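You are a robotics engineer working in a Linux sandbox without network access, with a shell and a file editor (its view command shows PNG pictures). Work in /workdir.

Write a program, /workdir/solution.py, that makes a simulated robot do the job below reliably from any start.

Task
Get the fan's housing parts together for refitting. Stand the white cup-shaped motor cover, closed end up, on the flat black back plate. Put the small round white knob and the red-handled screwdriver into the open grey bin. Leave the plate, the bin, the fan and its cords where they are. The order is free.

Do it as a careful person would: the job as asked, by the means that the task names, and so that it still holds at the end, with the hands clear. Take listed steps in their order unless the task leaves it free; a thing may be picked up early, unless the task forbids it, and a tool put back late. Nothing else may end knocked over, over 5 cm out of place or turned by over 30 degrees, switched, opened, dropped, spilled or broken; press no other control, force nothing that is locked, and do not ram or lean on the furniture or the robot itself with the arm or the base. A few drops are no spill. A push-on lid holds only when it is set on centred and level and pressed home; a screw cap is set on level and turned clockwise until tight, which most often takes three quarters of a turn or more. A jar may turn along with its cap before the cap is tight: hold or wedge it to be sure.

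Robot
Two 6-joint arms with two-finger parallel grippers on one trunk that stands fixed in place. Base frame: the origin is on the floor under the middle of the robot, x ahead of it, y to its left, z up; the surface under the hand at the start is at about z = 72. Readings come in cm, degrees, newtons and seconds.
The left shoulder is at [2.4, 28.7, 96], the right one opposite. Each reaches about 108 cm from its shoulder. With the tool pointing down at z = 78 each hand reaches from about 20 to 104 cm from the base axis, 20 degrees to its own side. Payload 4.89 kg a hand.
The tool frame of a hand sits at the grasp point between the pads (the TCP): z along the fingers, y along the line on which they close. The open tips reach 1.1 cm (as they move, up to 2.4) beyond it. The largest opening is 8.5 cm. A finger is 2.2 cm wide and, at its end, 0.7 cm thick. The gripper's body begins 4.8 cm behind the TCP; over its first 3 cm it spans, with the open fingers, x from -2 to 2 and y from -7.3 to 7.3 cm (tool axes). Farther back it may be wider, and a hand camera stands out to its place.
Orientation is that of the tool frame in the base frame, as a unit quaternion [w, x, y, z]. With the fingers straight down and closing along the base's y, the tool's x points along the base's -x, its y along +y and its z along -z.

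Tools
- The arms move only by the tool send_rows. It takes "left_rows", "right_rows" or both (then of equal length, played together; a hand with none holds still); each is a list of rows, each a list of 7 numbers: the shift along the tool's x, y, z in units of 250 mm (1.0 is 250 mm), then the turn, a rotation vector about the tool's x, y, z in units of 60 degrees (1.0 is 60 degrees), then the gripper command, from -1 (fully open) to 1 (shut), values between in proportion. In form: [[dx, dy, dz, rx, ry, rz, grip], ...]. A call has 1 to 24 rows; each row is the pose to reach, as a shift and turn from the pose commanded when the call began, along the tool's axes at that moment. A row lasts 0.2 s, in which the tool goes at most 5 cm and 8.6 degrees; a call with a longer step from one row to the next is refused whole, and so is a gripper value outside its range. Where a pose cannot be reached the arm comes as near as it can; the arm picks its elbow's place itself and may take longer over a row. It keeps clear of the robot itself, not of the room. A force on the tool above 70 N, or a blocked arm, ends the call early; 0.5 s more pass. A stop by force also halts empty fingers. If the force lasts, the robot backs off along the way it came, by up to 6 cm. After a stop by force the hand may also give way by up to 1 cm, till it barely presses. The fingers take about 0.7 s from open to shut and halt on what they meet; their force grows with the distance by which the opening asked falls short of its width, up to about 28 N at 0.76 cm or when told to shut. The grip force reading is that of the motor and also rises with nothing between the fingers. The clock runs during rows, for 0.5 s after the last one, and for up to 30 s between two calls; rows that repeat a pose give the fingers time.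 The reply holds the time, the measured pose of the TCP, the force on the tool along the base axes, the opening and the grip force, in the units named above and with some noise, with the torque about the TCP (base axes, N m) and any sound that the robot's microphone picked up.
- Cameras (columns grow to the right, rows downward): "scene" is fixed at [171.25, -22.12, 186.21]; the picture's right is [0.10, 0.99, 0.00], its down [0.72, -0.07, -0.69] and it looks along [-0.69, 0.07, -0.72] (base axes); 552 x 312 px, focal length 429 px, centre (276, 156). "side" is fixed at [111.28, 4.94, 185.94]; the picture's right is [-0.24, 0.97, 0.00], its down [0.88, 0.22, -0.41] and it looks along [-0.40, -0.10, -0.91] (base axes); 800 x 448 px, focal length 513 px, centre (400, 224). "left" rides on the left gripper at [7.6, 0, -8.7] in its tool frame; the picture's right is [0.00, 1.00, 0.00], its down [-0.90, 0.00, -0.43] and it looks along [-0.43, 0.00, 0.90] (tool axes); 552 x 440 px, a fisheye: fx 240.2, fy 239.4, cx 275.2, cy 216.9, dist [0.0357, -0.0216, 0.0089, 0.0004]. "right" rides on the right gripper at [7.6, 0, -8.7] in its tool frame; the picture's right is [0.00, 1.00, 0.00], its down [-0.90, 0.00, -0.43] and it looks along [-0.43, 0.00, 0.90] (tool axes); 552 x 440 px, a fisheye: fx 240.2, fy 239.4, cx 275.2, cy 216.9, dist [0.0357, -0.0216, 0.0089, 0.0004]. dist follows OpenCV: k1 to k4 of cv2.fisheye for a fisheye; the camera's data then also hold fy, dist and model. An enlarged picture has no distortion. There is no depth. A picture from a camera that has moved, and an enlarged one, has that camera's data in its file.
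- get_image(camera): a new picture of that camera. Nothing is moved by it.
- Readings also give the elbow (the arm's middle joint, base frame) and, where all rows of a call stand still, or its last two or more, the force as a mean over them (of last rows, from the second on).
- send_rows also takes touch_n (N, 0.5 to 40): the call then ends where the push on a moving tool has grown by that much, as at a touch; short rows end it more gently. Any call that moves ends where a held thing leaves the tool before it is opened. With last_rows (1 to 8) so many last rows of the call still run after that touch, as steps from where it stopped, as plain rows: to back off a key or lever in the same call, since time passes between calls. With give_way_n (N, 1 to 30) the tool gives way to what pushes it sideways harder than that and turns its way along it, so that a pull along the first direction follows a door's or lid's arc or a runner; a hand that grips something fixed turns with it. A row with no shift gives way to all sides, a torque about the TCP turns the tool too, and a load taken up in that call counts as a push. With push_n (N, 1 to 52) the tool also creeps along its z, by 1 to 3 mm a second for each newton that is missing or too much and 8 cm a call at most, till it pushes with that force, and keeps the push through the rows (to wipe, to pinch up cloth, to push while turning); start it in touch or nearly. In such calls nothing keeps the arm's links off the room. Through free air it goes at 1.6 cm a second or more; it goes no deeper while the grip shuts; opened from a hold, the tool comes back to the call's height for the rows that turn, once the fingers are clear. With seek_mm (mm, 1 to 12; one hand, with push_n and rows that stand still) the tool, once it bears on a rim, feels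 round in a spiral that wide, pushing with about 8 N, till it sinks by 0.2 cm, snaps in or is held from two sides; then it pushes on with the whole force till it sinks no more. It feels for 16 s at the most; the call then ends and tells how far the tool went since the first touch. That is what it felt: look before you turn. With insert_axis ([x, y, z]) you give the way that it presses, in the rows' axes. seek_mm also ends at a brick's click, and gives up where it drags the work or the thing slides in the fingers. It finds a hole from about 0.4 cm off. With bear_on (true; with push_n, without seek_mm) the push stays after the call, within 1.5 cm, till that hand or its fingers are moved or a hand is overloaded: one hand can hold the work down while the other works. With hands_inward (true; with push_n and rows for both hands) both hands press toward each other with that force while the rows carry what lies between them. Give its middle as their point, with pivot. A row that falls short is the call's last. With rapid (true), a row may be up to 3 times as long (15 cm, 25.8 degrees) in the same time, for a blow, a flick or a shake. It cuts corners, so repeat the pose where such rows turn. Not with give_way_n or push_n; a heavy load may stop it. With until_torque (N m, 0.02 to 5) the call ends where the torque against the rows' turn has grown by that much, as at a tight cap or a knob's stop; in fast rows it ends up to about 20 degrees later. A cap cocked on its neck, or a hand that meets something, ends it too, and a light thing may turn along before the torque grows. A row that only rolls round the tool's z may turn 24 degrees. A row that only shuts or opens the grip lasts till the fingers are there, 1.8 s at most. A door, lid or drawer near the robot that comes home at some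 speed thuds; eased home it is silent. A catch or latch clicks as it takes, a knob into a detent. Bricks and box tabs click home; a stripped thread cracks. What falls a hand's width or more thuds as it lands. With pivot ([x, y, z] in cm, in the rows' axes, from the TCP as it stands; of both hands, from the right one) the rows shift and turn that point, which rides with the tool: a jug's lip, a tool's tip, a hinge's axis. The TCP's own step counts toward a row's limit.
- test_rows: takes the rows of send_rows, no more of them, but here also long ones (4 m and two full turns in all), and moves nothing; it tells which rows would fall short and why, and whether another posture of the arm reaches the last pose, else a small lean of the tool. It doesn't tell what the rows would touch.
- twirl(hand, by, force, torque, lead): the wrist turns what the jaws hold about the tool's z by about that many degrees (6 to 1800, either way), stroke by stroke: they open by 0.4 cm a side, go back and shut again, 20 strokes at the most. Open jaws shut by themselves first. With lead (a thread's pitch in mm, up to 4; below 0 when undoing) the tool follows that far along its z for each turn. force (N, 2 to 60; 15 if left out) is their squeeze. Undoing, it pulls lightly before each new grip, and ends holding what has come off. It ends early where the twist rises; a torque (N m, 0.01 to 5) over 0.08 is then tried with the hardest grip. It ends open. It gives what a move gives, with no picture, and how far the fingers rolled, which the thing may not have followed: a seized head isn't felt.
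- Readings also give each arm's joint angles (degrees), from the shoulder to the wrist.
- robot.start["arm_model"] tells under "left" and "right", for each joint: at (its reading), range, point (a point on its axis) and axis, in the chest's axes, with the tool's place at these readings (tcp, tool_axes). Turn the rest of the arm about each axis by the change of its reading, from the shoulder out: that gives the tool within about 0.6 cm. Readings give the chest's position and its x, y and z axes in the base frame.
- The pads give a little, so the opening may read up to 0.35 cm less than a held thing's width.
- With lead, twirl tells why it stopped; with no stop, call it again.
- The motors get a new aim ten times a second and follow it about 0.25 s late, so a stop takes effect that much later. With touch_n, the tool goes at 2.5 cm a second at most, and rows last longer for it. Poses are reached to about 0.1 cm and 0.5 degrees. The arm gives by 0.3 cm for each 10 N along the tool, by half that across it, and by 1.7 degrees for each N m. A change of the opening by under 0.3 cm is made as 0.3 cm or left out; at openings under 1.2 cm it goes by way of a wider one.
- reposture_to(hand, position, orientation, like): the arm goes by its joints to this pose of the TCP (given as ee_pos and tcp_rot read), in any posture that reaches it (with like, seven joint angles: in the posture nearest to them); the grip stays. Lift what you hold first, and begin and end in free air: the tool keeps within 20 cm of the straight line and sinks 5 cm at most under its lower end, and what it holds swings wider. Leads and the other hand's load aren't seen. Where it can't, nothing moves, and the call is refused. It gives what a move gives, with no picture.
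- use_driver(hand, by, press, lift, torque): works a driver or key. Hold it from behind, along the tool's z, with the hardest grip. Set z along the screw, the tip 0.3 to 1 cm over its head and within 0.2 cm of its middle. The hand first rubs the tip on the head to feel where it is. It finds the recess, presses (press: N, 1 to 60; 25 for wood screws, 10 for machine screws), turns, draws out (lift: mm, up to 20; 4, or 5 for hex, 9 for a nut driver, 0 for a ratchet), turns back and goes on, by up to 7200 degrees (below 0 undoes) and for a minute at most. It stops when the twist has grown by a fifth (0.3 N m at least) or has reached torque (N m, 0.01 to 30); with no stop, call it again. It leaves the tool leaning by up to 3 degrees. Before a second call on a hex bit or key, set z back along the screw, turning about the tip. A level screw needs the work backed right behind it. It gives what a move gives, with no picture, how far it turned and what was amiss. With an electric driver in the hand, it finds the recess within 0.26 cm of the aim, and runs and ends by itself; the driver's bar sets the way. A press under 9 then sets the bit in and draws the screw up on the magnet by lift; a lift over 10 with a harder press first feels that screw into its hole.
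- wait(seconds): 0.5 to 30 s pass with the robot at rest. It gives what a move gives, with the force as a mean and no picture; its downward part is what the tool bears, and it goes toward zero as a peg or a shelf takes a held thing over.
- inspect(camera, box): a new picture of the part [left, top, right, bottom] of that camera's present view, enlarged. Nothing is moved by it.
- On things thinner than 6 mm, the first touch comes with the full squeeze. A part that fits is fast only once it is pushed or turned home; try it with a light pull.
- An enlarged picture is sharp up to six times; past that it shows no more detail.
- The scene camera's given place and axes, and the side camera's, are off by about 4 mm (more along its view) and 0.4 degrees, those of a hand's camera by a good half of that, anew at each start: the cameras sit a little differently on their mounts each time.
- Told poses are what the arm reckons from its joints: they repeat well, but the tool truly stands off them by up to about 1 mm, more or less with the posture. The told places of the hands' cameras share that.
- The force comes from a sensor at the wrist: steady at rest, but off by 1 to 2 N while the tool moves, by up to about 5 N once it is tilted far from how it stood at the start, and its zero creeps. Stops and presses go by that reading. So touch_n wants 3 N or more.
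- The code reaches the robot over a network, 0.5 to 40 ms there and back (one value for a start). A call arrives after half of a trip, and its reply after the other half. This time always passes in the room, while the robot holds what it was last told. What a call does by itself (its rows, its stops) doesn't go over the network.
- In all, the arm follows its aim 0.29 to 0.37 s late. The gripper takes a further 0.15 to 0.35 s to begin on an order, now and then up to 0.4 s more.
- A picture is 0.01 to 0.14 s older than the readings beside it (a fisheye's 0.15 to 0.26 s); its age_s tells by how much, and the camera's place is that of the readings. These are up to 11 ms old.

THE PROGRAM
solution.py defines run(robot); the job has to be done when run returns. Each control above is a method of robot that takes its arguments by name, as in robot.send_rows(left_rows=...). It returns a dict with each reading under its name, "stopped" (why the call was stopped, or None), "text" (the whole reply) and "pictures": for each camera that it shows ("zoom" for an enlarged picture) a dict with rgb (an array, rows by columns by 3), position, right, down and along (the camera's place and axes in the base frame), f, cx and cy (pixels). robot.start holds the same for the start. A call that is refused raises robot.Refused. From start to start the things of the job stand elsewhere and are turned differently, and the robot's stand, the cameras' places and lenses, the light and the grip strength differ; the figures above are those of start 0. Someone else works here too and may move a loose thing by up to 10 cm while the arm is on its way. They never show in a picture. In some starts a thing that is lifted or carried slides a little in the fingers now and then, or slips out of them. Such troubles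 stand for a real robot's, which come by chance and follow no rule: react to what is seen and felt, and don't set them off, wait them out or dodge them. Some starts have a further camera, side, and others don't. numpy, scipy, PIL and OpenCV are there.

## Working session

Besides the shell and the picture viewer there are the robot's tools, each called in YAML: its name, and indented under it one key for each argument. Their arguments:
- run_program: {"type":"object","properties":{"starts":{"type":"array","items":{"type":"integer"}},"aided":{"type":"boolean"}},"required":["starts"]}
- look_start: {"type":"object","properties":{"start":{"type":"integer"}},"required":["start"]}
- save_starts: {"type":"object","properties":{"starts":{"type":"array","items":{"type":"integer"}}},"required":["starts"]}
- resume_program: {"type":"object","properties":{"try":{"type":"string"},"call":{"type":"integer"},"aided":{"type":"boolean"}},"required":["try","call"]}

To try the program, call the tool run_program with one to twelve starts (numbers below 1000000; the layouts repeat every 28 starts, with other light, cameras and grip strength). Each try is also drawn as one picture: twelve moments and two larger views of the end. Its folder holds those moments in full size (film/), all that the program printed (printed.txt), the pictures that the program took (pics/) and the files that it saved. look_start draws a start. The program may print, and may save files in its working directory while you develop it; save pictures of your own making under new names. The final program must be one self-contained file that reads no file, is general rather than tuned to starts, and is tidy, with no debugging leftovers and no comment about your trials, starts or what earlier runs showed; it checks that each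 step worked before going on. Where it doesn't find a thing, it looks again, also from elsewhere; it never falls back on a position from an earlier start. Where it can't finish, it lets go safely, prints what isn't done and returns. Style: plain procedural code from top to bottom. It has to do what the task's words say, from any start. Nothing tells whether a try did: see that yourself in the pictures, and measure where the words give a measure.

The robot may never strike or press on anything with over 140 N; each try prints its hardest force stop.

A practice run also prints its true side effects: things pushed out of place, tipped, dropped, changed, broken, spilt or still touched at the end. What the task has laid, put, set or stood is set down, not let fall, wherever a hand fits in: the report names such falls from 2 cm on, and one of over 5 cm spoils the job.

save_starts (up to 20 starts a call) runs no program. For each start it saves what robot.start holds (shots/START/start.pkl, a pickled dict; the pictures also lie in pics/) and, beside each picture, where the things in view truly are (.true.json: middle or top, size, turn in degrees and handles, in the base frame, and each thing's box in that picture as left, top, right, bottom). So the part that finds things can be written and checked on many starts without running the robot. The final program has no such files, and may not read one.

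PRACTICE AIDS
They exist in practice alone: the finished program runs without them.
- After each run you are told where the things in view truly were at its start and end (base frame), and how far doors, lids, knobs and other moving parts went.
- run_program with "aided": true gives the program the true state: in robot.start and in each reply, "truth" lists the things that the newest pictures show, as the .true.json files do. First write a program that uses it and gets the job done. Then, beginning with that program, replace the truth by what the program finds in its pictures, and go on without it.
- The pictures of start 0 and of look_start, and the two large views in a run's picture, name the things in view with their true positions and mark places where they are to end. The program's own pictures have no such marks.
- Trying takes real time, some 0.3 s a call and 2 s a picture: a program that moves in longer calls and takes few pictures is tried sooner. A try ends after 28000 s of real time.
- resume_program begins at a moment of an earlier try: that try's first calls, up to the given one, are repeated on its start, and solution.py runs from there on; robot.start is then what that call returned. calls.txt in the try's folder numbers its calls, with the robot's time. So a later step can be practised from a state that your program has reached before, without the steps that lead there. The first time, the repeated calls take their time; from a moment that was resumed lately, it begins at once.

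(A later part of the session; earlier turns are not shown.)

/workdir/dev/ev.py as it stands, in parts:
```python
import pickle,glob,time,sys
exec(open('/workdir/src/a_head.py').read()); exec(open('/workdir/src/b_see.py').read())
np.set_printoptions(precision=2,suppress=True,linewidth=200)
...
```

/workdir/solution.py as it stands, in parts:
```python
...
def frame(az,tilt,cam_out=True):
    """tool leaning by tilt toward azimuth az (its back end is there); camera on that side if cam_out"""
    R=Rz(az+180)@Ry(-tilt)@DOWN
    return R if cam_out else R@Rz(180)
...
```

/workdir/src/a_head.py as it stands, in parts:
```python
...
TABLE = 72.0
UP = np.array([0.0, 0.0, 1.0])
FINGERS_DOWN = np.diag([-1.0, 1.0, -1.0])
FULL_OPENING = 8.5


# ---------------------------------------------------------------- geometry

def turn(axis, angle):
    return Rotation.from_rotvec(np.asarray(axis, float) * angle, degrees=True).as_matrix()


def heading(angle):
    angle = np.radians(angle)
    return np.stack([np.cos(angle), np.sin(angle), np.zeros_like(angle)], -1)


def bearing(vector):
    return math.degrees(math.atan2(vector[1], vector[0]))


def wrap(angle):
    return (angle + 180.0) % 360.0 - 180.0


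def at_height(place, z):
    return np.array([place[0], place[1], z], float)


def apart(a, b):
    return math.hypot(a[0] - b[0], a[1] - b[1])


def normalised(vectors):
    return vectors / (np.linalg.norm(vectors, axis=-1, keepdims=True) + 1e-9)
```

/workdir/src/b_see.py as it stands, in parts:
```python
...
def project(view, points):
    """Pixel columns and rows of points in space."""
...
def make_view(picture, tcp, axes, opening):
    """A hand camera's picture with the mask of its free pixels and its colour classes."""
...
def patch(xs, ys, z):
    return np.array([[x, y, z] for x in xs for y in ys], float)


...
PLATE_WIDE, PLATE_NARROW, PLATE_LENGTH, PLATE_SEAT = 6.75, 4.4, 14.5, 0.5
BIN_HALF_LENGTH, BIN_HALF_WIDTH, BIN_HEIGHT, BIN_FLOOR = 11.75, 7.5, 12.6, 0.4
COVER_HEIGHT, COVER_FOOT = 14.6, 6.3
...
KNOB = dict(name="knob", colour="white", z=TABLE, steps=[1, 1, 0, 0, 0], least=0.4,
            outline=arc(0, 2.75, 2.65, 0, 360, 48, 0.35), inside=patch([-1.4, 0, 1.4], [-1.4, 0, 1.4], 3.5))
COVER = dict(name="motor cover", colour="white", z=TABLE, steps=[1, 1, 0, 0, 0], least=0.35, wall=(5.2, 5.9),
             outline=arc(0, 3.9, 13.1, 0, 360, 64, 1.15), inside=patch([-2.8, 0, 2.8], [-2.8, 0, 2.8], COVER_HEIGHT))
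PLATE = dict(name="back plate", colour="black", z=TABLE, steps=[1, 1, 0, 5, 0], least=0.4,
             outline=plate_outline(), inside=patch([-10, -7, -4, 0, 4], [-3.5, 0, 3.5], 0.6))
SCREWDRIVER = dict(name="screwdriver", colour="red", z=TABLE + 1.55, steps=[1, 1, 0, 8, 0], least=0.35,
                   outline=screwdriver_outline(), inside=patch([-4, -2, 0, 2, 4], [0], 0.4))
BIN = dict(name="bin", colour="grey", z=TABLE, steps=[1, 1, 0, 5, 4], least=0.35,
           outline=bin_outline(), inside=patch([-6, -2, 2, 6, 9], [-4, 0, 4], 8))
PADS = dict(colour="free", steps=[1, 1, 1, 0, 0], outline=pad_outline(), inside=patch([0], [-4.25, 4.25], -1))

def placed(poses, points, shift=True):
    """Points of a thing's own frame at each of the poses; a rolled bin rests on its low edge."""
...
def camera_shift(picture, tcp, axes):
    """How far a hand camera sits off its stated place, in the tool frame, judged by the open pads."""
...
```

View /workdir/dev/t.png

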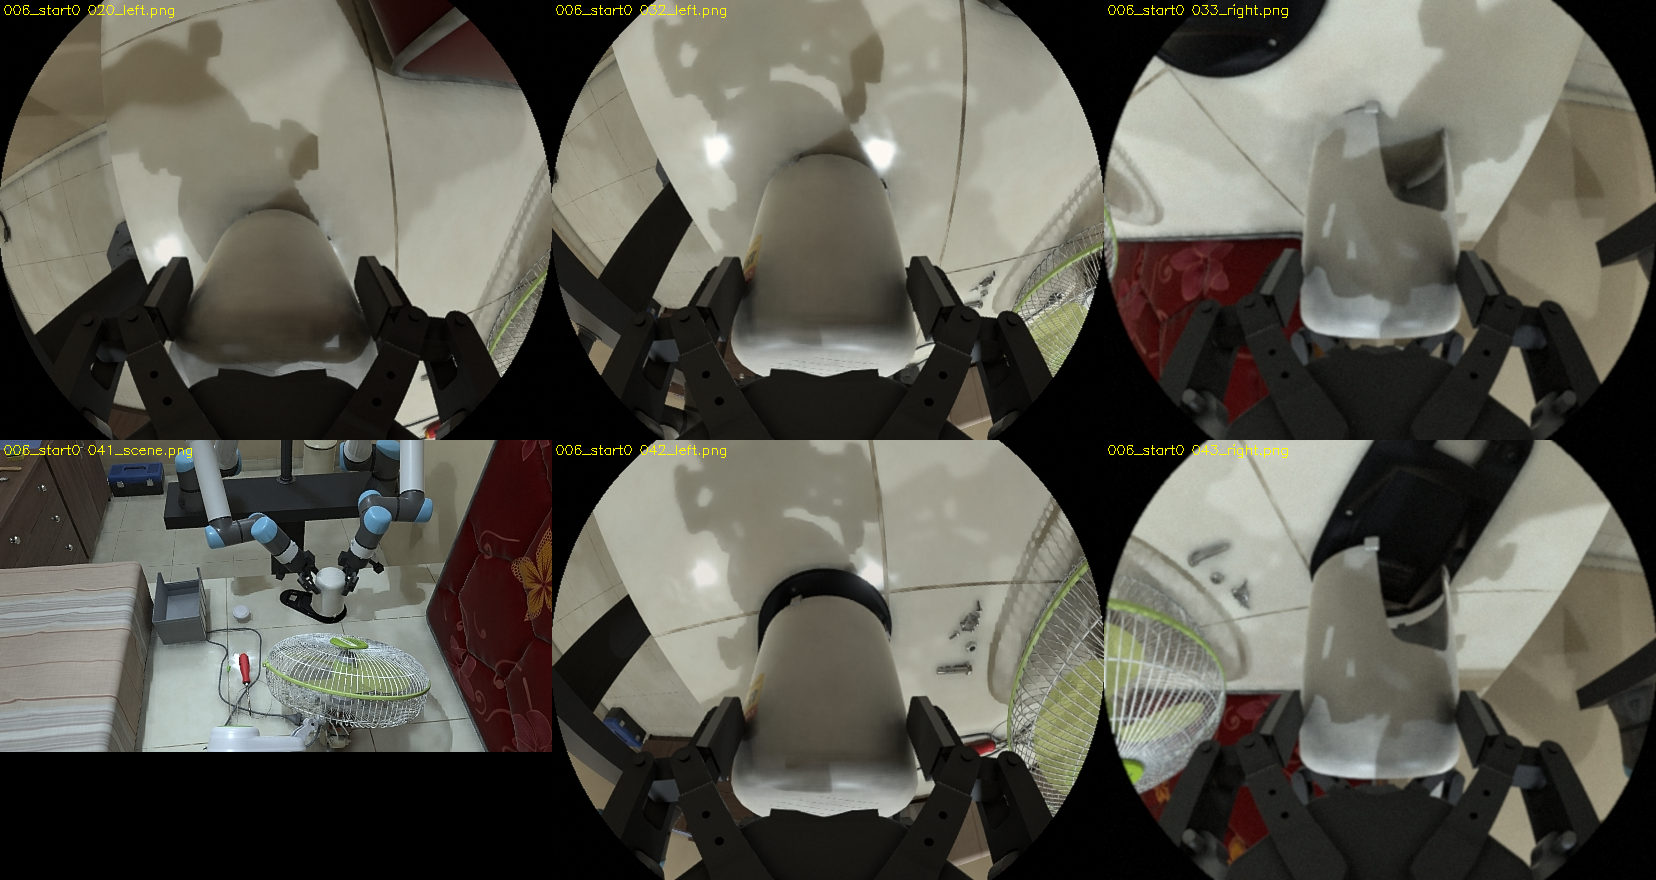

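```bash
cd /workdir && sed -i 's/wall=(5.2, 5.9)/wall=(5.25, 5.9)/; s/arc(0, 3.9, 13.1, 0, 360, 64, 1.15)/arc(0, 4.0, 13.3, 0, 360, 64, 1.1)/' src/b_see.py && cat > src/c_move.py <<'E'


# ---------------------------------------------------------------- moving
# The rig is a dict with the robot, its last readings, the openings asked and the cameras' shifts.

def stance(azimuth, lean):
    """Tool axes with the camera toward the azimuth and the wrist leaning that way."""
    return turn(UP, azimuth + 180.0) @ turn([0, 1, 0], -lean) @ FINGERS_DOWN


def tool(rig, hand):
    w, x, y, z = rig["readings"][hand + "_tcp_rot"]
    return np.array(rig["readings"][hand + "_ee_pos"], float), Rotation.from_quat([x, y, z, w]).as_matrix()


def opening(rig, hand):
    return rig["readings"][hand + "_gripper_width"]


def force(rig, hand):
    return np.array(rig["readings"][hand + "_contact_force"], float)


def play(rig, paths, touch=None):
    """Send each hand along its list of (shift, turn) in the base frame; tells whether a touch ended that."""
    call = {} if touch is None else {"touch_n": touch}
    for hand, path in paths.items():
        axes = tool(rig, hand)[1]
        grip = 1.0 - 2.0 * rig["asked"][hand] / FULL_OPENING
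        call[hand + "_rows"] = [[*map(float, shift @ axes / 25.0), *map(float, rotation @ axes / 60.0), grip]
                                for shift, rotation in path]
    rig["readings"] = rig["robot"].send_rows(**call)
    stopped = rig["readings"]["stopped"]
    if stopped and not (touch and "as much as was asked" in stopped):
        raise RuntimeError(stopped)
    return bool(stopped)


def tilt_and_spin(axes):
    """Tool axes as a tilt vector and a spin, counted from the middle of the wrist's range."""
    pivot = np.cross(-UP, axes[:, 2])
    tilt = normalised(pivot) * math.degrees(math.atan2(np.linalg.norm(pivot), -axes[2, 2]))
    return np.r_[tilt, bearing(-(turn(tilt, -1.0) @ axes)[:, 0])]


def move(rig, goals, step=4.0, touch=None):
    """Take hands straight to their (place, axes); tells whether a touch ended that."""
    while True:
        ways = {}
        for hand, (place, axes) in goals.items():
            here, now = tool(rig, hand)
            ways[hand] = place - here, now, tilt_and_spin(now), tilt_and_spin(axes) - tilt_and_spin(now)
        count = math.ceil(max(max(np.linalg.norm(shift) / step, (np.linalg.norm(change[:3]) + abs(change[3])) / 8.0, 1)
                              for shift, _, _, change in ways.values()))
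        paths = {hand: [] for hand in goals}
        for share in np.minimum(np.arange(1, min(count + 1, 20) + 1) / count, 1.0):
            for hand, (shift, now, begin, change) in ways.items():
                angles = begin + share * change
                rotation = turn(angles[:3], 1.0) @ turn(UP, angles[3]) @ FINGERS_DOWN @ now.T
                paths[hand].append((share * shift, Rotation.from_matrix(rotation).as_rotvec(degrees=True)))
        if play(rig, paths, touch):
            return True
        for hand, path in paths.items():
            if np.linalg.norm(tool(rig, hand)[0] - goals[hand][0] + ways[hand][0] - path[-1][0]) > 1.0:
                raise RuntimeError(f"the {hand} hand fell short of its goal")
        if count <= 20:
            return False


def nudge(rig, shifts, step=1.0, touch=None):
    """Shift hands from where they were last told to be, which keeps a squeeze between them."""
    count = int(np.clip(math.ceil(max(map(np.linalg.norm, shifts.values())) / step), 1, 22))
    shares = np.minimum(np.arange(1, count + 3) / count, 1.0)
    return play(rig, {hand: [(share * shift, np.zeros(3)) for share in shares] for hand, shift in shifts.items()}, touch)


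def set_opening(rig, hand, width):
    rig["asked"][hand] = width
    nudge(rig, {hand: np.zeros(3)})


def rise(rig, hand, z):
    place, axes = tool(rig, hand)
    if place[2] < z - 0.5:
        move(rig, {hand: (at_height(place, z), axes)}, step=2.5)


def park(rig, hand):
    rise(rig, hand, CLEAR_HEIGHT)
    move(rig, {hand: (np.array(PARKED[hand]), FINGERS_DOWN)})


# ---------------------------------------------------------------- looking

def look(rig, hand):
    place, axes = tool(rig, hand)
    picture = dict(rig["robot"].get_image(camera=hand)["pictures"][hand])
    picture["position"] = picture["position"] + axes @ rig["camera shift"][hand]
    return make_view(picture, place, axes, opening(rig, hand))


def hide(view, points):
    """Leave out of a view the part that these points enclose."""
    cv2.fillConvexPoly(view["free"], cv2.convexHull(np.stack(project(view, points), -1).astype(np.int32)), 0.0)


def drum(foot, radius, height):
    return np.vstack([foot + radius * heading(np.arange(0.0, 360.0, 20.0)) + z * UP for z in (0.0, height)])


def sight(shape, views, near, span=12.0, z=None):
    """The shape's pose if the views show it near that place, else None."""
    pose, score = search(shape, views, near[:2] - span, near[:2] + span, z)
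    return pose if score >= shape["least"] else None


def find(rig, hand, shape):
    """Search the table from one lookout after another."""
    rise(rig, hand, CLEAR_HEIGHT)
    for x, y, z, lean in LOOKOUTS[hand]:
        move(rig, {hand: (np.array([x, y, z]), stance(180.0, lean))})
        pose = sight(shape, [look(rig, hand)], np.array([x + 14.0 + lean, y]), 33.0)
        if pose is not None:
            return pose
    raise RuntimeError(f"the {shape['name']} is nowhere in sight")


def home_in(rig, hand, shape, pose, hover, tolerance):
    """Follow a thing to the tool pose hover(pose), until a picture from there shows it where expected."""
    for _ in range(6):
        move(rig, {hand: hover(pose)}, step=3.0)
        pose, expected = sight(shape, [look(rig, hand)], pose), pose
        if pose is None:
            raise RuntimeError(f"the {shape['name']} is not where it was")
        if apart(pose, expected) < tolerance and abs(wrap(pose[3] - expected[3])) < 8.0:
            return pose
    raise RuntimeError(f"the {shape['name']} does not keep still")


def frame_of(pose):
    """The origin and axes of a thing's own frame."""
    return placed(pose[None], np.zeros((1, 3)))[0, 0], placed(pose[None], np.eye(3), shift=False)[0].T
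E
cat > src/d_bin.py <<'E'


# ---------------------------------------------------------------- the screwdriver and the knob

def view_bin(rig, box):
    """The bin's pose and a picture of it from straight above, past whatever the right hand holds."""
    for _ in range(4):
        origin, axes = frame_of(box)
        move(rig, {"right": (at_height(origin + 8.0 * axes[:, 0], 99.0), stance(box[3] + 180.0, -12.0))})
        view = look(rig, "right")
        if rig["load"] is not None:
            place, axes = tool(rig, "right")
            hide(view, place + rig["load"] @ axes.T)
        box, expected = sight(BIN, [view], box), box
        if box is None:
            raise RuntimeError("the bin is not where it was")
        if apart(box, expected) < 2.5:
            return box, view
    raise RuntimeError("the bin does not keep still")


def lies_in_bin(shape, box, view):
    origin, axes = frame_of(box)
    pose = sight(shape, [view], box, 11.0, shape["z"] - TABLE + origin[2] + BIN_FLOOR)
    return pose is not None and bool(np.all(np.abs((pose[:3] - origin) @ axes)[:2] < [BIN_HALF_LENGTH - 2, BIN_HALF_WIDTH - 1]))


def screwdriver_grasp(place, axes, back=0.0):
    """The tool pose for a screwdriver with this origin and these axes, drawn back along the fingers."""
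    axes = axes @ stance(180.0, 16.0)
    return place - (1.0 + back) * axes[:, 2], axes


def knob_grasp(pose, box, above=0.0):
    """The tool pose for the knob, with the camera and the wrist turned away from the bin."""
    origin, axes = frame_of(box)
    offset = (pose[:3] - origin) @ axes * [1, 1, 0]
    half = np.array([BIN_HALF_LENGTH, BIN_HALF_WIDTH, 0.0])
    away = axes @ (offset - np.clip(offset, -half, half))
    gap = np.linalg.norm(away)
    azimuth = np.clip(bearing(away) % 360.0, 40.0, 320.0) if gap < 12.0 else 90.0
    return pose[:3] + (3.2 + above) * UP, stance(azimuth, np.interp(gap, [4.0, 8.0], [12.0, 2.0]))


def check_hold(rig, shape):
    if abs(opening(rig, "right") - shape["width"]) > 0.7:
        raise RuntimeError(f"the {shape['name']} is not in the fingers")


def pick_up(rig, shape, pose, box):
    if shape is SCREWDRIVER:
        def grasp(pose, back):
            return screwdriver_grasp(*frame_of(pose), back)
    else:
        def grasp(pose, back):
            return knob_grasp(pose, box, back)
    rig["asked"]["right"] = shape["approach"]
    pose = home_in(rig, "right", shape, pose, lambda pose: grasp(pose, 17.0), 3.0)
    pose = home_in(rig, "right", shape, pose, lambda pose: grasp(pose, 7.0), 0.5)
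    rig["way out"] = grasp(pose, 17.0)
    if move(rig, {"right": grasp(pose, 0.0)}, step=1.0, touch=4.0):
        raise RuntimeError(f"the fingers met something on the way to the {shape['name']}")
    set_opening(rig, "right", 0.0)
    check_hold(rig, shape)
    rig["load"], rig["taken from"] = shape["load"], grasp(pose, 0.0)
    move(rig, {"right": grasp(pose, 4.0)}, step=1.0)
    move(rig, {"right": grasp(pose, 17.0)}, step=2.5)
    rig["way out"] = None
    check_hold(rig, shape)


def set_in_bin(rig, shape, box):
    """The screwdriver goes in slantwise, past the ledge on the back wall, and the knob beside it."""
    origin, axes = frame_of(box)
    floor = origin + BIN_FLOOR * axes[:, 2]
    if shape is SCREWDRIVER:
        slant = axes @ turn(UP, -19.0)
        place, tool_axes = screwdriver_grasp(floor + axes @ [10.4, -5.9, 1.55] - 15.9 * slant[:, 0], slant)
        way = [(-1.4, 0, 14.5), (-1.4, 0, 8.0), (0, 0, 6.0), (0, 0, 1.0)]
    else:
        place, tool_axes = floor + axes @ [-1.5, 3.0, 3.2], axes @ turn([0, 1, 0], -10.0) @ stance(90.0, 0.0)
        way = [(0, 0, 15.0), (0, 0, 1.0)]
    above = place + axes @ way[0], tool_axes
    move(rig, {"right": above}, step=3.0)
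    check_hold(rig, shape)
    rig["way out"] = above
    for offset in way[1:] + [(0, 0, -1.0)]:
        if move(rig, {"right": (place + axes @ offset, tool_axes)}, step=0.4 if offset[2] < 0 else 1.5, touch=4.0):
            break
    if (tool(rig, "right")[0] - place) @ axes[:, 2] > 1.8:
        raise RuntimeError(f"the {shape['name']} met something on its way into the bin")
    check_hold(rig, shape)
    set_opening(rig, "right", opening(rig, "right") + 1.3)
    rig["load"] = None
    move(rig, {"right": above}, step=2.0)
    rig["way out"] = None


def back_out(rig):
    """After a mishap: put back what the right hand still holds, and draw it out into the open."""
    holding = rig["load"] is not None and opening(rig, "right") > 1.5
    if not holding:
        rig["load"] = None
        set_opening(rig, "right", min(FULL_OPENING, max(rig["asked"]["right"], opening(rig, "right") + 1.3)))
    if rig["way out"] is not None:
        move(rig, {"right": rig["way out"]}, step=2.0)
        rig["way out"] = None
    if holding:
        place, axes = rig["taken from"]
        move(rig, {"right": (place + 17.0 * UP, axes)}, step=3.0)
        move(rig, {"right": (place - 0.3 * UP, axes)}, step=1.0, touch=4.0)
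        rig["load"] = None
        set_opening(rig, "right", min(FULL_OPENING, opening(rig, "right") + 1.5))
    rise(rig, "right", CLEAR_HEIGHT)


def bring_to_bin(rig, shape):
    for attempt in range(ATTEMPTS + 1):
        try:
            rig["asked"]["right"] = FULL_OPENING
            if rig["bin"] is None:
                rig["bin"] = find(rig, "right", BIN)
            box, rig["bin"] = rig["bin"], None
            rig["bin"], view = view_bin(rig, box)
            if lies_in_bin(shape, rig["bin"], view):
                return True
            if attempt < ATTEMPTS:
                pick_up(rig, shape, find(rig, "right", shape), rig["bin"])
                rig["bin"] = view_bin(rig, rig["bin"])[0]
                set_in_bin(rig, shape, rig["bin"])
        except (RuntimeError, rig["robot"].Refused) as trouble:
            print(f"{shape['name']}: {trouble}")
            back_out(rig)
    return False
E
cat > src/e_cover.py <<'E'


# ---------------------------------------------------------------- the cover

def gap_to_plate(place, plate):
    """The room between the foot of a cover standing at that place and the plate."""
    shares = np.linspace(0.0, 1.0, 15)
    middles = plate[:2] - shares[:, None] * PLATE_LENGTH * heading(plate[3])[:2]
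    radii = PLATE_WIDE + shares * (PLATE_NARROW - PLATE_WIDE)
    return float(np.min(np.linalg.norm(middles - place[:2], axis=1) - radii)) - COVER_FOOT


def beside(cover, azimuth, distance, above=0.0):
    return cover[:3] + distance * heading(azimuth) + (HOLD_HEIGHT + above) * UP


def view_plate(rig, plate, cover=None):
    """The plate's pose from straight above, leaving out what the cover hides."""
    for _ in range(4):
        middle = plate[:3] - 4.0 * heading(plate[3])
        move(rig, {"right": (at_height(middle + [3.0, 0, 0], 101.0), stance(180.0, -12.0))})
        view = look(rig, "right")
        if cover is not None:
            hide(view, drum(cover[:3], 5.9, COVER_HEIGHT))
        plate, expected = sight(PLATE, [view], plate), plate
        if plate is None:
            raise RuntimeError("the plate is not where it was")
        if apart(plate, expected) < 2.5:
            return plate
    raise RuntimeError("the plate does not keep still")


def slide_cover(rig, cover, plate):
    """Push the cover toward the plate in the fork of the open left hand, which leans over it to spare the wall."""
    def course(cover):
        return np.clip(bearing(plate - cover), -130.0, -90.0)

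    def behind(cover, above, distance=5.6):
        azimuth = course(cover) + 195.0
        return beside(cover, azimuth, distance, above), stance(azimuth + 180.0, 15.0)

    cover = home_in(rig, "left", COVER, cover, lambda cover: behind(cover, 16.0), 3.0)
    cover = home_in(rig, "left", COVER, cover, lambda cover: behind(cover, 8.0), 0.6)
    if move(rig, {"left": behind(cover, 0.0)}, step=1.0, touch=4.0):
        raise RuntimeError("the fingers met something on the way to the cover")
    way = heading(course(cover))
    length = next(length for length in np.arange(0.0, 60.0, 0.5) if length > 59.0 or gap_to_plate(cover[:3] + length * way, plate) < 3.5
                  or (plate - cover)[:3] @ way < length + 6.0)
    place, axes = behind(cover, 0.0, 4.3)
    if move(rig, {"left": (place, axes)}, step=0.5, touch=5.0) or move(rig, {"left": (place + length * way, axes)}, step=0.8, touch=5.0):
        raise RuntimeError("the cover caught on something")
    cover = cover + np.r_[length * way, 0, 0]
    move(rig, {"left": (place + length * way + 1.5 * heading(bearing(place - cover[:3] + length * way)), axes)}, step=0.7)
    rise(rig, "left", CLEAR_HEIGHT + 4.0)
    return cover


def squeeze(rig, idle):
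    """How hard the hands press on the cover between them."""
    return (force(rig, "left") - idle["left"] - force(rig, "right") + idle["right"]) @ heading(HOLD_AZIMUTH) / 2


def close_in(rig, idle, room):
    """Bring the hands together by at most room each, until they squeeze firmly."""
    while (missing := SQUEEZE - squeeze(rig, idle)) > 2.0:
        step = min(0.25, missing / 30.0)
        room -= step
        if room < 0:
            raise RuntimeError("the cover is not between the hands")
        nudge(rig, {"left": -step * heading(HOLD_AZIMUTH), "right": step * heading(HOLD_AZIMUTH)})


def carry_cover(rig, cover, plate):
    """Lift the cover between the open fingers of both hands and stand it on the plate's wide end."""
    def left(cover, above):
        return beside(cover, HOLD_AZIMUTH, 5.4, above), stance(HOLD_AZIMUTH, 12.0)

    def right(cover, above):
        return beside(cover, HOLD_AZIMUTH + 180.0, 6.0, above), stance(HOLD_AZIMUTH + 180.0, 35.0)

    cover = home_in(rig, "left", COVER, cover, lambda cover: left(cover, 16.0), 3.0)
    for _ in range(5):
        move(rig, {"left": left(cover, 8.0), "right": right(cover, 8.0)}, step=3.0)
        cover, expected = sight(COVER, [look(rig, "left"), look(rig, "right")], cover), cover
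        if cover is None or apart(cover, expected) < 0.6:
            break
    if cover is None or apart(cover, expected) >= 0.6:
        raise RuntimeError("the cover is not where it was")
    if move(rig, {"left": left(cover, 0.0), "right": right(cover, 0.0)}, step=1.0, touch=4.0):
        raise RuntimeError("the fingers met something on the way to the cover")
    nudge(rig, {"left": np.zeros(3), "right": np.zeros(3)})
    idle = {hand: force(rig, hand) for hand in HANDS}
    rig["between hands"] = True
    close_in(rig, idle, 2.2)
    lift = TABLE + 2.2 - cover[2]
    nudge(rig, {hand: lift * UP for hand in HANDS}, step=0.5)
    way = at_height(plate - cover, 0.0)
    legs = math.ceil(np.linalg.norm(way) / 6.0)
    for _ in range(legs):
        close_in(rig, idle, 0.25)
        nudge(rig, {hand: way / legs for hand in HANDS})
    close_in(rig, idle, 0.25)
    release_cover(rig)


def release_cover(rig):
    """Lower the cover until it stands, part the hands and raise them."""
    if rig["between hands"]:
        rig["between hands"] = False
        weight = sum(force(rig, hand)[2] for hand in HANDS)
        while sum(force(rig, hand)[2] for hand in HANDS) < weight + 2.5 and tool(rig, "left")[0][2] > TABLE + HOLD_HEIGHT - 0.3:
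            nudge(rig, {hand: -0.2 * UP for hand in HANDS})
        nudge(rig, {"left": 2.0 * heading(HOLD_AZIMUTH), "right": -2.0 * heading(HOLD_AZIMUTH)}, step=0.3)
    move(rig, {hand: (at_height(tool(rig, hand)[0], max(tool(rig, hand)[0][2], CLEAR_HEIGHT)), tool(rig, hand)[1]) for hand in HANDS}, step=2.0)


def stands_on_plate(rig, plate):
    park(rig, "left")
    move(rig, {"right": (at_height(plate[:3] + [5.0, 0, 0], 103.0), stance(180.0, -12.0))})
    cover = sight(COVER, [look(rig, "right")], plate, 6.0, TABLE + PLATE_SEAT)
    return cover is not None and apart(cover, view_plate(rig, plate, cover)) < 1.2


def bring_to_plate(rig):
    for _ in range(ATTEMPTS):
        try:
            park(rig, "right")
            cover, plate = find(rig, "left", COVER), find(rig, "left", PLATE)
            park(rig, "left")
            plate = view_plate(rig, plate, cover)
            if gap_to_plate(cover, plate) > 7.0:
                park(rig, "right")
                cover = slide_cover(rig, cover, plate)
                park(rig, "left")
                plate = view_plate(rig, plate, cover)
            move(rig, {"right": (at_height(beside(cover, HOLD_AZIMUTH + 180.0, 22.0), 101.0), stance(HOLD_AZIMUTH + 180.0, 35.0))})
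            carry_cover(rig, cover, plate)
            if stands_on_plate(rig, plate):
                return True
        except (RuntimeError, rig["robot"].Refused) as trouble:
            print(f"motor cover: {trouble}")
            release_cover(rig)
    return False


# ---------------------------------------------------------------- the job

def run(robot):
    rig = {"robot": robot, "readings": robot.start, "asked": dict.fromkeys(HANDS, FULL_OPENING), "camera shift": {},
           "bin": None, "load": None, "taken from": None, "way out": None, "between hands": False}
    for hand in HANDS:
        rig["camera shift"][hand] = camera_shift(robot.start["pictures"][hand], *tool(rig, hand))
    park(rig, "left")
    undone = [shape["name"] for shape in (SCREWDRIVER, KNOB) if not bring_to_bin(rig, shape)]
    if not bring_to_plate(rig):
        undone.append(COVER["name"])
    for hand in HANDS:
        park(rig, hand)
    print("Not done: " + ", ".join(undone) if undone else "Done.")
E
python - <<'E'
s=open('/workdir/src/a_head.py').read()
s=s.replace('''FULL_OPENING = 8.5
''','''FULL_OPENING = 8.5
HANDS = ("left", "right")
ATTEMPTS = 4

CLEAR_HEIGHT = 94.0
PARKED = {"left": (48.0, 30.0, 112.0), "right": (48.0, -30.0, 112.0)}
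LOOKOUTS = {"left": [(52, 26, 112, 0), (50, 8, 112, 0), (56, 40, 110, -8), (44, 22, 104, 5), (60, 16, 106, -12)],
            "right": [(52, -26, 112, 0), (66, -24, 108, 12), (50, -10, 110, 0), (50, -42, 112, 0), (62, -20, 102, -12)]}

HOLD_AZIMUTH, HOLD_HEIGHT, SQUEEZE = 80.0, 11.5, 12.0
''')
open('/workdir/src/a_head.py','w').write(s)
s=open('/workdir/src/b_see.py').read()
s=s.replace('''PADS = dict''','''KNOB.update(width=6.15, approach=FULL_OPENING, load=np.vstack([patch([-3.2, 3.2], [-3.2, 3.2], z) for z in (-0.5, 2.0)]))
SCREWDRIVER.update(width=3.1, approach=5.2, load=np.vstack([patch([x], [-1.8, 1.8], z) for x, z in ((6.8, -1.5), (6.0, 1.0), (-6.0, 3.0))]))
PADS = dict''')
open('/workdir/src/b_see.py','w').write(s)
E
cat > dev/hooks.py <<'E'


# ================= DEV HOOKS
import pickle as _pk, time as _tm
np.set_printoptions(precision=2, suppress=True, linewidth=200)
_LOG = []; _T = {}; _R = {}
_play, _look, _search, _run = play, look, search, run
def _f(v, n=1): return '[' + ' '.join(f'{x:.{n}f}' for x in v) + ']'
def play(rig, paths, touch=None):
    import sys
    who = [sys._getframe(i).f_code.co_name for i in (1, 2, 3)]
    try: return _play(rig, paths, touch)
    finally:
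        r = rig['readings']
        _LOG.append(('move', who, {k: v for k, v in r.items() if k not in ('pictures', 'truth', 'text')}, dict(_T)))
        _R['f'].write(f"{r['time']:.1f} {who[2]}/{who[1]} " + ' '.join(f"{h[0].upper()}{_f(r[h+'_ee_pos'])} F{_f(r[h+'_contact_force'])} w{r[h+'_gripper_width']}" for h in paths) + f" {(r['stopped'] or '')[:160]}\n"); _R['f'].flush()
def look(rig, hand):
    robot = rig['robot']; got = {}
    class P:
        def get_image(self, camera):
            got['r'] = robot.get_image(camera=camera); return got['r']
    v = _look(dict(rig, robot=P()), hand)
    _T.update({t['name']: t for t in got['r'].get('truth', [])})
    v['n'] = len(_LOG)
    _LOG.append(('look', hand, dict({k: x for k, x in v.items() if k in got['r']['pictures'][hand]}, tool=(*tool(rig, hand), opening(rig, hand))), dict(_T)))
    return v
def _true(shape):
    t = _T.get({'knob': 'speed knob', 'bin': 'parts bin', 'screwdriver': 'cross-head screwdriver'}.get(shape['name'], shape['name']))
    if not t: return None
    c = np.array(t['centre']); yaw = t['yaw'] - 90
    if shape is PLATE: return np.r_[(c + 6.05 * heading(yaw))[:2], 72, yaw, 0]
    if shape is SCREWDRIVER: return np.r_[(c - 5.0 * heading(yaw))[:2], c[2] + .25, yaw, t['tilt'] - 90]
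    if shape is BIN: return np.r_[c[0], c[1] + 0.39, 72, yaw + 180, 3.6]
    return np.r_[c[:2], t['foot_top_z'][0], 0, t['tilt']]
def search(shape, views, *a, **k):
    t0 = _tm.time(); p, s = _search(shape, views, *a, **k); q = _true(shape)
    e = '' if p is None or q is None else ' err ' + _f([*(p - q)[:3], wrap((p - q)[3]), (p - q)[4]], 2)
    _LOG.append(('fit', shape['name'], [v.get('n') for v in views], p, s, a, k, q))
    _R['f'].write(f"      see#{len(_LOG)-1} {shape['name']} {None if p is None else _f(p)} score {s:.2f}{e} {_tm.time()-t0:.1f}s\n"); _R['f'].flush()
    return p, s
def run(robot):
    _LOG.clear(); _T.clear(); _R['f'] = open('trace.txt', 'w')
    _T.update({t['name']: t for t in robot.start.get('truth', [])})
    try: _run(robot)
    finally: _pk.dump((robot.start['arm_model'], _LOG), open('log.pkl', 'wb'))
E
cat > dev/mk.sh <<'E'
#!/bin/bash
cd /workdir; cat src/[a-z]_*.py > solution.py; [ "$1" = final ] || cat dev/hooks.py >> solution.py; python -m py_compile solution.py && wc -l solution.py
E
chmod +x dev/mk.sh; dev/mk.sh
```

```text
797 solution.py
```

run_program:
  starts: [28]
  aided: true

```text
start 28: the program ran to its end; ended at 221 s after 116 calls; force stops 0; side effects: none; picture: runs/011_start28/film.png
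truly, at the start (base frame, cm): motor cover middle [63.3, 28.6, 79.3], turned -35.0 degrees; back plate middle [65.6, 1.2, 72.4], turned 150.0 degrees; speed knob middle [68.9, -24.8, 73.7], turned -43.0 degrees; parts bin middle [67.4, -45.1, 78.7], turned -89.0 degrees; cross-head screwdriver middle [97.5, -24.4, 73.3], turned 93.0 degrees
truly, at the end (base frame, cm): motor cover middle [68.6, 6.3, 79.8], turned -34.0 degrees; back plate middle [65.6, 1.2, 72.4], turned 150.0 degrees; speed knob middle [68.9, -24.8, 73.7], turned -43.0 degrees; parts bin middle [68.0, -44.9, 78.6], turned -89.0 degrees; cross-head screwdriver middle [68.3, -47.0, 73.9], turned 72.0 degrees
truly, parts that move: clamp screw turns from 0 (shut) to 1440 (open) degrees: 720 at the start, 720 to 720 on the way, 720 at the end; fan base turns from -8 (shut) to 25 (open) degrees: 0 at the start, 0 to 0 on the way, 0 at the end; fan rotor turns from 0 (shut) to 360 (open) degrees: 0 at the start, 0 to 0 on the way, 0 at the end; swivel neck turns from -40 (shut) to 40 (open) degrees: -24.6 at the start, -24.6 to -24.5 on the way, -24.5 at the end
screwdriver: stopped in row 7 (right hand): the arm was blocked (forearm on something outside); the commanded pose is now the measured one
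Done.
```

```bash
cd /workdir && cat runs/011_start28/trace.txt | cut -c1-210
```

```text
2.2 run/park L[48.0 30.0 112.0] F[0.1 -0.6 -0.6] w8.51 
3.7 bring_to_bin/find R[52.0 -26.1 112.0] F[0.0 -0.5 0.1] w8.51 
      see#3 bin [67.5 -44.7 72.0 0.8 3.7] score 0.56 err [0.05 -0.00 0.00 -0.25 0.10] 1.3s
7.7 bring_to_bin/view_bin R[75.4 -44.6 99.0] F[0.5 -0.4 0.5] w8.51 
      see#6 bin [67.5 -44.7 72.0 1.1 4.2] score 0.66 err [0.06 0.01 0.00 0.12 0.65] 0.7s
      see#7 screwdriver None score 0.00 0.0s
11.1 bring_to_bin/find R[51.9 -26.1 111.9] F[0.0 -0.4 0.0] w8.51 
      see#10 screwdriver [92.7 -24.6 73.5 2.7 0.0] score 0.67 err [0.14 0.01 0.00 -0.30 -3.00] 0.2s
15.0 pick_up/home_in R[87.7 -24.9 90.8] F[-1.2 0.4 0.2] w5.24 
      see#13 screwdriver [92.6 -24.7 73.5 3.1 0.0] score 0.65 err [0.12 -0.08 0.00 0.10 -3.00] 0.2s
16.8 pick_up/home_in R[90.4 -24.9 81.2] F[-0.8 0.3 0.4] w5.24 
      see#16 screwdriver [92.6 -24.7 73.5 3.2 0.0] score 0.61 err [0.06 -0.03 0.00 0.20 -3.00] 0.2s
20.7 bring_to_bin/pick_up R[92.4 -24.7 74.5] F[-1.1 0.2 0.3] w5.24 
22.6 pick_up/set_opening R[92.3 -24.7 74.6] F[-1.0 0.1 2.3] w3.11 
24.2 bring_to_bin/pick_up R[91.2 -24.8 78.3] F[-0.7 0.2 -1.6] w3.11 
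26.3 bring_to_bin/pick_up R[87.6 -24.9 90.8] F[-0.7 0.1 -1.7] w3.11 
28.5 bring_to_bin/view_bin R[75.5 -44.5 99.1] F[0.8 -0.2 -0.7] w3.11 
      see#23 bin [67.0 -46.0 72.0 181.3 3.3] score 0.52 err [-0.38 -1.34 0.00 -179.69 -0.30] 0.5s
33.7 bring_to_bin/set_in_bin R[73.4 -44.3 90.2] F[0.6 -0.5 -0.4] w3.11 
35.0 bring_to_bin/set_in_bin R[73.3 -44.3 89.7] F[0.8 -0.7 -0.4] w3.11 
38.4 bring_to_bin/set_in_bin R[73.3 -44.6 83.3] F[0.7 -0.3 -0.4] w3.11 
40.3 bring_to_bin/set_in_bin R[71.9 -44.7 81.2] F[0.7 -0.5 -0.3] w3.11 
43.1 bring_to_bin/set_in_bin R[71.9 -45.1 76.3] F[0.2 -0.7 0.4] w3.11 
45.7 bring_to_bin/set_in_bin R[72.7 -45.1 77.1] F[0.7 -0.4 -1.0] w3.11 stopped in row 7 (right hand): the arm was blocked (forearm on something outside); the commanded pose is now the measured one
47.9 bring_to_bin/back_out R[73.3 -44.3 89.7] F[0.6 0.0 -0.9] w3.11 
52.6 bring_to_bin/back_out R[89.1 -27.9 91.2] F[-1.0 -0.3 -1.3] w3.11 
54.2 bring_to_bin/back_out R[92.3 -24.7 91.4] F[-0.8 0.3 -0.5] w3.11 
61.7 bring_to_bin/back_out R[92.3 -24.7 75.0] F[-1.1 0.5 0.9] w3.11 stopped in row 19 (right hand): the force on the tool changed by as much as was asked; the commanded pose now lies on the row's line, as far a
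63.4 back_out/set_opening R[92.3 -24.7 75.0] F[-0.8 0.3 0.4] w4.59 
65.8 back_out/rise R[92.3 -24.7 94.0] F[-0.8 0.1 0.0] w4.59 
70.5 bring_to_bin/view_bin R[64.6 -42.6 98.1] F[-0.5 0.2 0.1] w8.51 
72.1 bring_to_bin/view_bin R[59.0 -46.2 99.0] F[-0.2 0.3 0.0] w8.51 
      see#39 bin [68.2 -44.4 72.0 1.2 3.1] score 0.54 err [0.16 0.19 0.00 0.19 -0.50] 0.4s
      see#40 screwdriver None score 0.00 0.0s
77.3 bring_to_bin/find R[53.2 -29.4 109.9] F[-0.2 -0.4 -0.4] w8.51 
78.9 bring_to_bin/find R[52.0 -26.0 112.0] F[0.1 -0.4 0.1] w8.51 
      see#44 screwdriver [92.7 -24.6 73.5 3.3 0.0] score 0.70 err [0.18 0.01 0.00 0.30 -3.00] 0.2s
82.8 pick_up/home_in R[87.7 -25.1 90.7] F[-1.0 0.4 0.0] w5.21 
      see#47 screwdriver [92.7 -24.7 73.5 3.5 0.0] score 0.67 err [0.16 -0.04 0.00 0.50 -3.00] 0.1s
84.7 pick_up/home_in R[90.5 -24.8 81.2] F[-0.9 0.6 -0.1] w5.21 
      see#50 screwdriver [92.5 -24.6 73.5 3.5 0.0] score 0.59 err [0.04 0.05 0.00 0.50 -3.00] 0.2s
88.6 bring_to_bin/pick_up R[92.2 -24.6 74.5] F[-1.1 0.3 0.4] w5.21 
90.5 pick_up/set_opening R[92.2 -24.6 74.6] F[-1.1 0.7 0.7] w3.11 
92.1 bring_to_bin/pick_up R[91.2 -24.7 78.3] F[-0.8 0.0 -1.4] w3.11 
94.1 bring_to_bin/pick_up R[87.6 -24.9 90.9] F[-0.9 0.1 -1.3] w3.11 
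96.2 bring_to_bin/view_bin R[76.2 -44.4 99.0] F[1.0 -0.2 -0.6] w3.11 
      see#57 bin [68.0 -44.5 72.0 1.2 3.9] score 0.56 err [0.05 -0.04 0.00 0.25 0.25] 0.5s
98.8 bring_to_bin/set_in_bin R[61.8 -46.5 89.7] F[-0.5 0.2 -0.6] w3.11 
102.2 bring_to_bin/set_in_bin R[61.8 -46.0 83.3] F[-1.0 0.1 -0.4] w3.11 
104.0 bring_to_bin/set_in_bin R[63.1 -45.9 81.3] F[-1.2 0.2 -0.4] w3.11 
106.8 bring_to_bin/set_in_bin R[63.2 -45.6 76.3] F[-1.2 0.2 -0.1] w3.11 
108.5 bring_to_bin/set_in_bin R[63.2 -45.5 75.2] F[-0.8 0.1 1.3] w3.11 stopped in row 6 (right hand): the force on the tool changed by as much as was asked; the commanded pose now lies on the row's line, as far
110.2 set_in_bin/set_opening R[63.2 -45.5 75.2] F[-1.1 0.4 0.2] w4.4 
112.6 bring_to_bin/set_in_bin R[61.7 -46.5 89.8] F[-0.6 0.1 -0.4] w4.45 
114.8 bring_to_bin/view_bin R[76.1 -44.3 99.0] F[0.2 -1.0 0.2] w8.51 
      see#67 bin [68.0 -44.6 72.0 0.9 3.5] score 0.56 err [0.02 -0.09 0.00 -0.06 -0.10] 0.5s
      see#68 screwdriver [63.5 -45.5 74.4 342.0 0.0] score 0.72 err [-0.09 -0.10 0.21 0.00 -4.00] 0.1s
116.5 bring_to_bin/view_bin R[76.1 -44.5 99.0] F[0.4 0.0 0.3] w8.51 
      see#71 bin [68.0 -44.6 72.0 1.1 3.3] score 0.56 err [-0.01 -0.12 0.00 0.06 -0.35] 0.5s
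      see#72 knob [68.7 -43.0 72.8 0.0 0.0] score 0.44 err [-0.19 -18.19 0.78 0.00 0.00] 0.1s
119.8 bring_to_plate/park R[48.0 -29.9 112.0] F[0.1 0.0 -0.4] w8.51 
121.0 bring_to_plate/find L[52.0 26.0 111.9] F[0.0 0.4 -0.2] w8.51 
      see#76 motor cover [63.0 28.4 72.0 0.0 0.0] score 0.58 err [-0.31 -0.21 0.00 0.00 0.00] 0.3s
122.5 bring_to_plate/find L[52.0 26.0 112.0] F[0.2 0.7 0.1] w8.51 
      see#79 back plate [68.6 6.4 72.0 60.4 0.0] score 0.85 err [0.02 -0.09 0.00 0.38 0.00] 0.3s
124.1 bring_to_plate/park L[48.0 30.0 112.0] F[0.7 -0.1 -0.1] w8.51 
127.2 bring_to_plate/view_plate R[69.5 3.0 101.0] F[0.4 -0.7 0.3] w8.51 
      see#83 back plate [68.5 6.6 72.0 60.4 0.0] score 0.84 err [-0.10 0.12 0.00 0.44 0.00] 0.1s
130.4 bring_to_plate/park R[48.1 -30.0 112.0] F[0.3 0.1 0.0] w8.51 
134.2 slide_cover/home_in L[61.5 33.8 99.6] F[0.1 -0.7 -0.7] w8.51 
      see#87 motor cover [63.3 28.5 72.0 0.0 0.0] score 0.73 err [-0.02 -0.14 0.00 0.00 0.00] 0.1s
135.9 slide_cover/home_in L[61.8 33.9 91.4] F[-0.1 -0.6 -0.1] w8.51 
      see#90 motor cover [63.3 28.4 72.0 0.0 0.0] score 0.74 err [0.01 -0.18 0.00 0.00 0.00] 0.2s
140.1 bring_to_plate/slide_cover L[61.8 33.9 83.6] F[0.2 -0.9 -0.4] w8.51 
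141.6 bring_to_plate/slide_cover L[62.2 32.5 83.5] F[-0.5 0.0 -0.2] w8.51 
145.0 bring_to_plate/slide_cover L[62.2 26.1 83.5] F[-0.2 0.5 0.0] w8.51 
146.5 bring_to_plate/slide_cover L[61.9 27.5 83.5] F[0.5 -1.0 -0.4] w8.51 
148.5 slide_cover/rise L[61.8 27.5 98.1] F[0.2 -0.8 -0.8] w8.51 
152.6 bring_to_plate/park L[48.0 30.0 111.9] F[0.6 0.4 -0.1] w8.51 
155.6 bring_to_plate/view_plate R[69.4 3.1 101.0] F[0.2 -0.8 0.3] w8.51 
      see#99 back plate [68.5 6.5 72.0 60.6 0.0] score 0.85 err [-0.13 0.02 0.00 0.56 0.00] 0.1s
159.7 run/bring_to_plate R[59.5 0.2 101.1] F[-0.1 -0.1 -0.4] w8.51 
163.3 carry_cover/home_in L[64.3 27.2 99.5] F[0.3 1.1 0.4] w8.51 
      see#103 motor cover [63.2 21.9 72.0 0.0 0.0] score 0.70 err [-0.17 -0.03 0.00 0.00 0.00] 0.2s
165.8 bring_to_plate/carry_cover L[64.1 27.2 91.5] F[0.3 0.8 1.1] w8.51 R[62.2 16.1 91.6] F[-0.5 -0.5 -0.4] w8.51 
      see#107 motor cover [63.4 21.9 72.0 0.0 0.0] score 0.58 err [-0.04 -0.03 0.00 0.00 0.00] 0.3s
170.3 bring_to_plate/carry_cover L[64.3 27.1 83.6] F[0.9 0.6 1.1] w8.51 R[62.4 16.0 83.5] F[-0.4 -0.2 -0.5] w8.51 
171.5 bring_to_plate/carry_cover L[64.3 27.1 83.6] F[0.8 0.9 1.0] w8.51 R[62.4 16.0 83.5] F[-0.3 -0.1 -0.3] w8.51 
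172.8 carry_cover/close_in L[64.4 26.9 83.5] F[0.8 0.8 1.0] w8.51 R[62.4 16.2 83.5] F[-0.4 -0.4 -0.1] w8.51 
174.0 carry_cover/close_in L[64.3 26.6 83.5] F[0.8 1.2 0.8] w8.51 R[62.4 16.4 83.5] F[-0.2 -0.9 -0.3] w8.51 
175.3 carry_cover/close_in L[64.2 26.4 83.5] F[1.1 1.0 0.6] w8.51 R[62.5 16.7 83.5] F[-0.1 -0.4 -0.6] w8.51 
176.5 carry_cover/close_in L[64.2 26.2 83.5] F[1.6 1.2 0.7] w8.51 R[62.5 16.9 83.5] F[-0.1 -0.9 -0.7] w8.51 
177.8 carry_cover/close_in L[64.2 26.0 83.5] F[2.3 3.6 0.6] w8.57 R[62.5 17.1 83.5] F[-1.6 -3.2 -0.8] w8.51 
179.0 carry_cover/close_in L[64.2 26.0 83.5] F[4.5 8.8 -0.5] w8.57 R[62.5 17.2 83.5] F[-3.6 -9.0 0.2] w8.51 
180.2 carry_cover/close_in L[64.2 26.0 83.5] F[4.7 11.3 -0.3] w8.6 R[62.5 17.2 83.5] F[-3.9 -10.8 0.2] w8.51 
182.3 bring_to_plate/carry_cover L[64.2 25.9 85.7] F[4.3 10.2 -1.0] w8.6 R[62.5 17.2 85.6] F[-3.5 -9.8 -0.5] w8.57 
183.5 carry_cover/close_in L[64.2 25.9 85.7] F[4.8 12.7 -0.7] w8.6 R[62.5 17.2 85.7] F[-4.4 -12.5 -0.6] w8.57 
185.8 bring_to_plate/carry_cover L[66.0 20.8 85.8] F[4.4 12.1 -0.8] w8.6 R[64.3 12.1 85.7] F[-3.9 -10.6 -0.5] w8.57 
188.0 bring_to_plate/carry_cover L[67.6 15.6 85.8] F[3.1 10.9 -0.6] w8.6 R[65.9 6.9 85.7] F[-2.8 -9.4 -0.4] w8.57 
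189.3 carry_cover/close_in L[67.6 15.6 85.8] F[3.5 12.5 -0.5] w8.6 R[65.9 6.9 85.7] F[-2.9 -10.8 -0.4] w8.57 
191.5 bring_to_plate/carry_cover L[69.4 10.4 85.8] F[2.3 13.2 -0.3] w8.6 R[67.6 1.8 85.7] F[-2.0 -11.1 -0.4] w8.6 
192.8 carry_cover/release_cover L[69.4 10.4 85.6] F[3.3 10.4 -0.8] w8.6 R[67.7 1.8 85.5] F[-2.6 -9.7 0.5] w8.6 
194.0 carry_cover/release_cover L[69.4 10.5 85.3] F[3.9 10.6 -0.3] w8.6 R[67.6 1.8 85.3] F[-3.0 -10.6 0.4] w8.6 
195.3 carry_cover/release_cover L[69.4 10.4 85.2] F[2.8 11.5 -0.4] w8.6 R[67.6 1.8 85.1] F[-2.3 -11.1 0.4] w8.6 
196.5 carry_cover/release_cover L[69.4 10.5 85.0] F[4.4 11.5 -0.2] w8.6 R[67.6 1.8 84.9] F[-3.6 -10.5 0.5] w8.6 
197.8 carry_cover/release_cover L[69.4 10.4 84.8] F[3.5 10.4 -0.4] w8.6 R[67.6 1.8 84.7] F[-2.5 -9.7 0.4] w8.6 
199.0 carry_cover/release_cover L[69.4 10.5 84.6] F[3.9 11.9 -0.2] w8.6 R[67.6 1.8 84.5] F[-3.5 -11.5 0.3] w8.6 
200.2 carry_cover/release_cover L[69.3 10.4 84.4] F[3.1 10.2 0.2] w8.6 R[67.6 1.8 84.3] F[-2.1 -9.9 0.3] w8.6 
201.5 carry_cover/release_cover L[69.4 10.4 84.2] F[2.4 12.0 0.3] w8.6 R[67.6 1.8 84.1] F[-1.9 -11.6 0.2] w8.6 
202.7 carry_cover/release_cover L[69.4 10.4 84.0] F[2.3 9.8 2.8] w8.6 R[67.6 1.8 84.0] F[-2.0 -9.2 1.9] w8.6 
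205.2 carry_cover/release_cover L[69.7 12.1 84.0] F[1.0 0.2 0.7] w8.51 R[67.3 0.1 83.9] F[-0.2 0.1 -0.7] w8.51 
207.2 carry_cover/release_cover L[69.6 12.1 94.0] F[1.2 0.7 0.4] w8.51 R[67.2 0.2 94.0] F[0.1 0.0 -0.8] w8.51 
211.1 stands_on_plate/park L[48.0 30.0 111.9] F[1.2 0.2 -0.1] w8.51 
214.8 bring_to_plate/stands_on_plate R[73.2 6.2 102.5] F[0.7 -1.1 0.3] w8.51 
      see#137 motor cover [68.3 6.0 72.5 0.0 0.0] score 0.63 err [-0.28 -0.29 -0.10 0.00 0.00] 0.1s
216.3 stands_on_plate/view_plate R[69.5 2.9 101.0] F[0.9 -0.5 0.3] w8.51 
      see#140 back plate [68.5 6.4 72.0 60.4 0.0] score 0.56 err [-0.09 -0.01 0.00 0.44 0.00] 0.1s
217.5 run/park L[48.0 30.0 112.1] F[0.6 -0.1 -0.2] w8.51 
220.6 run/park R[48.1 -30.1 112.1] F[0.4 0.0 0.4] w8.51 
```

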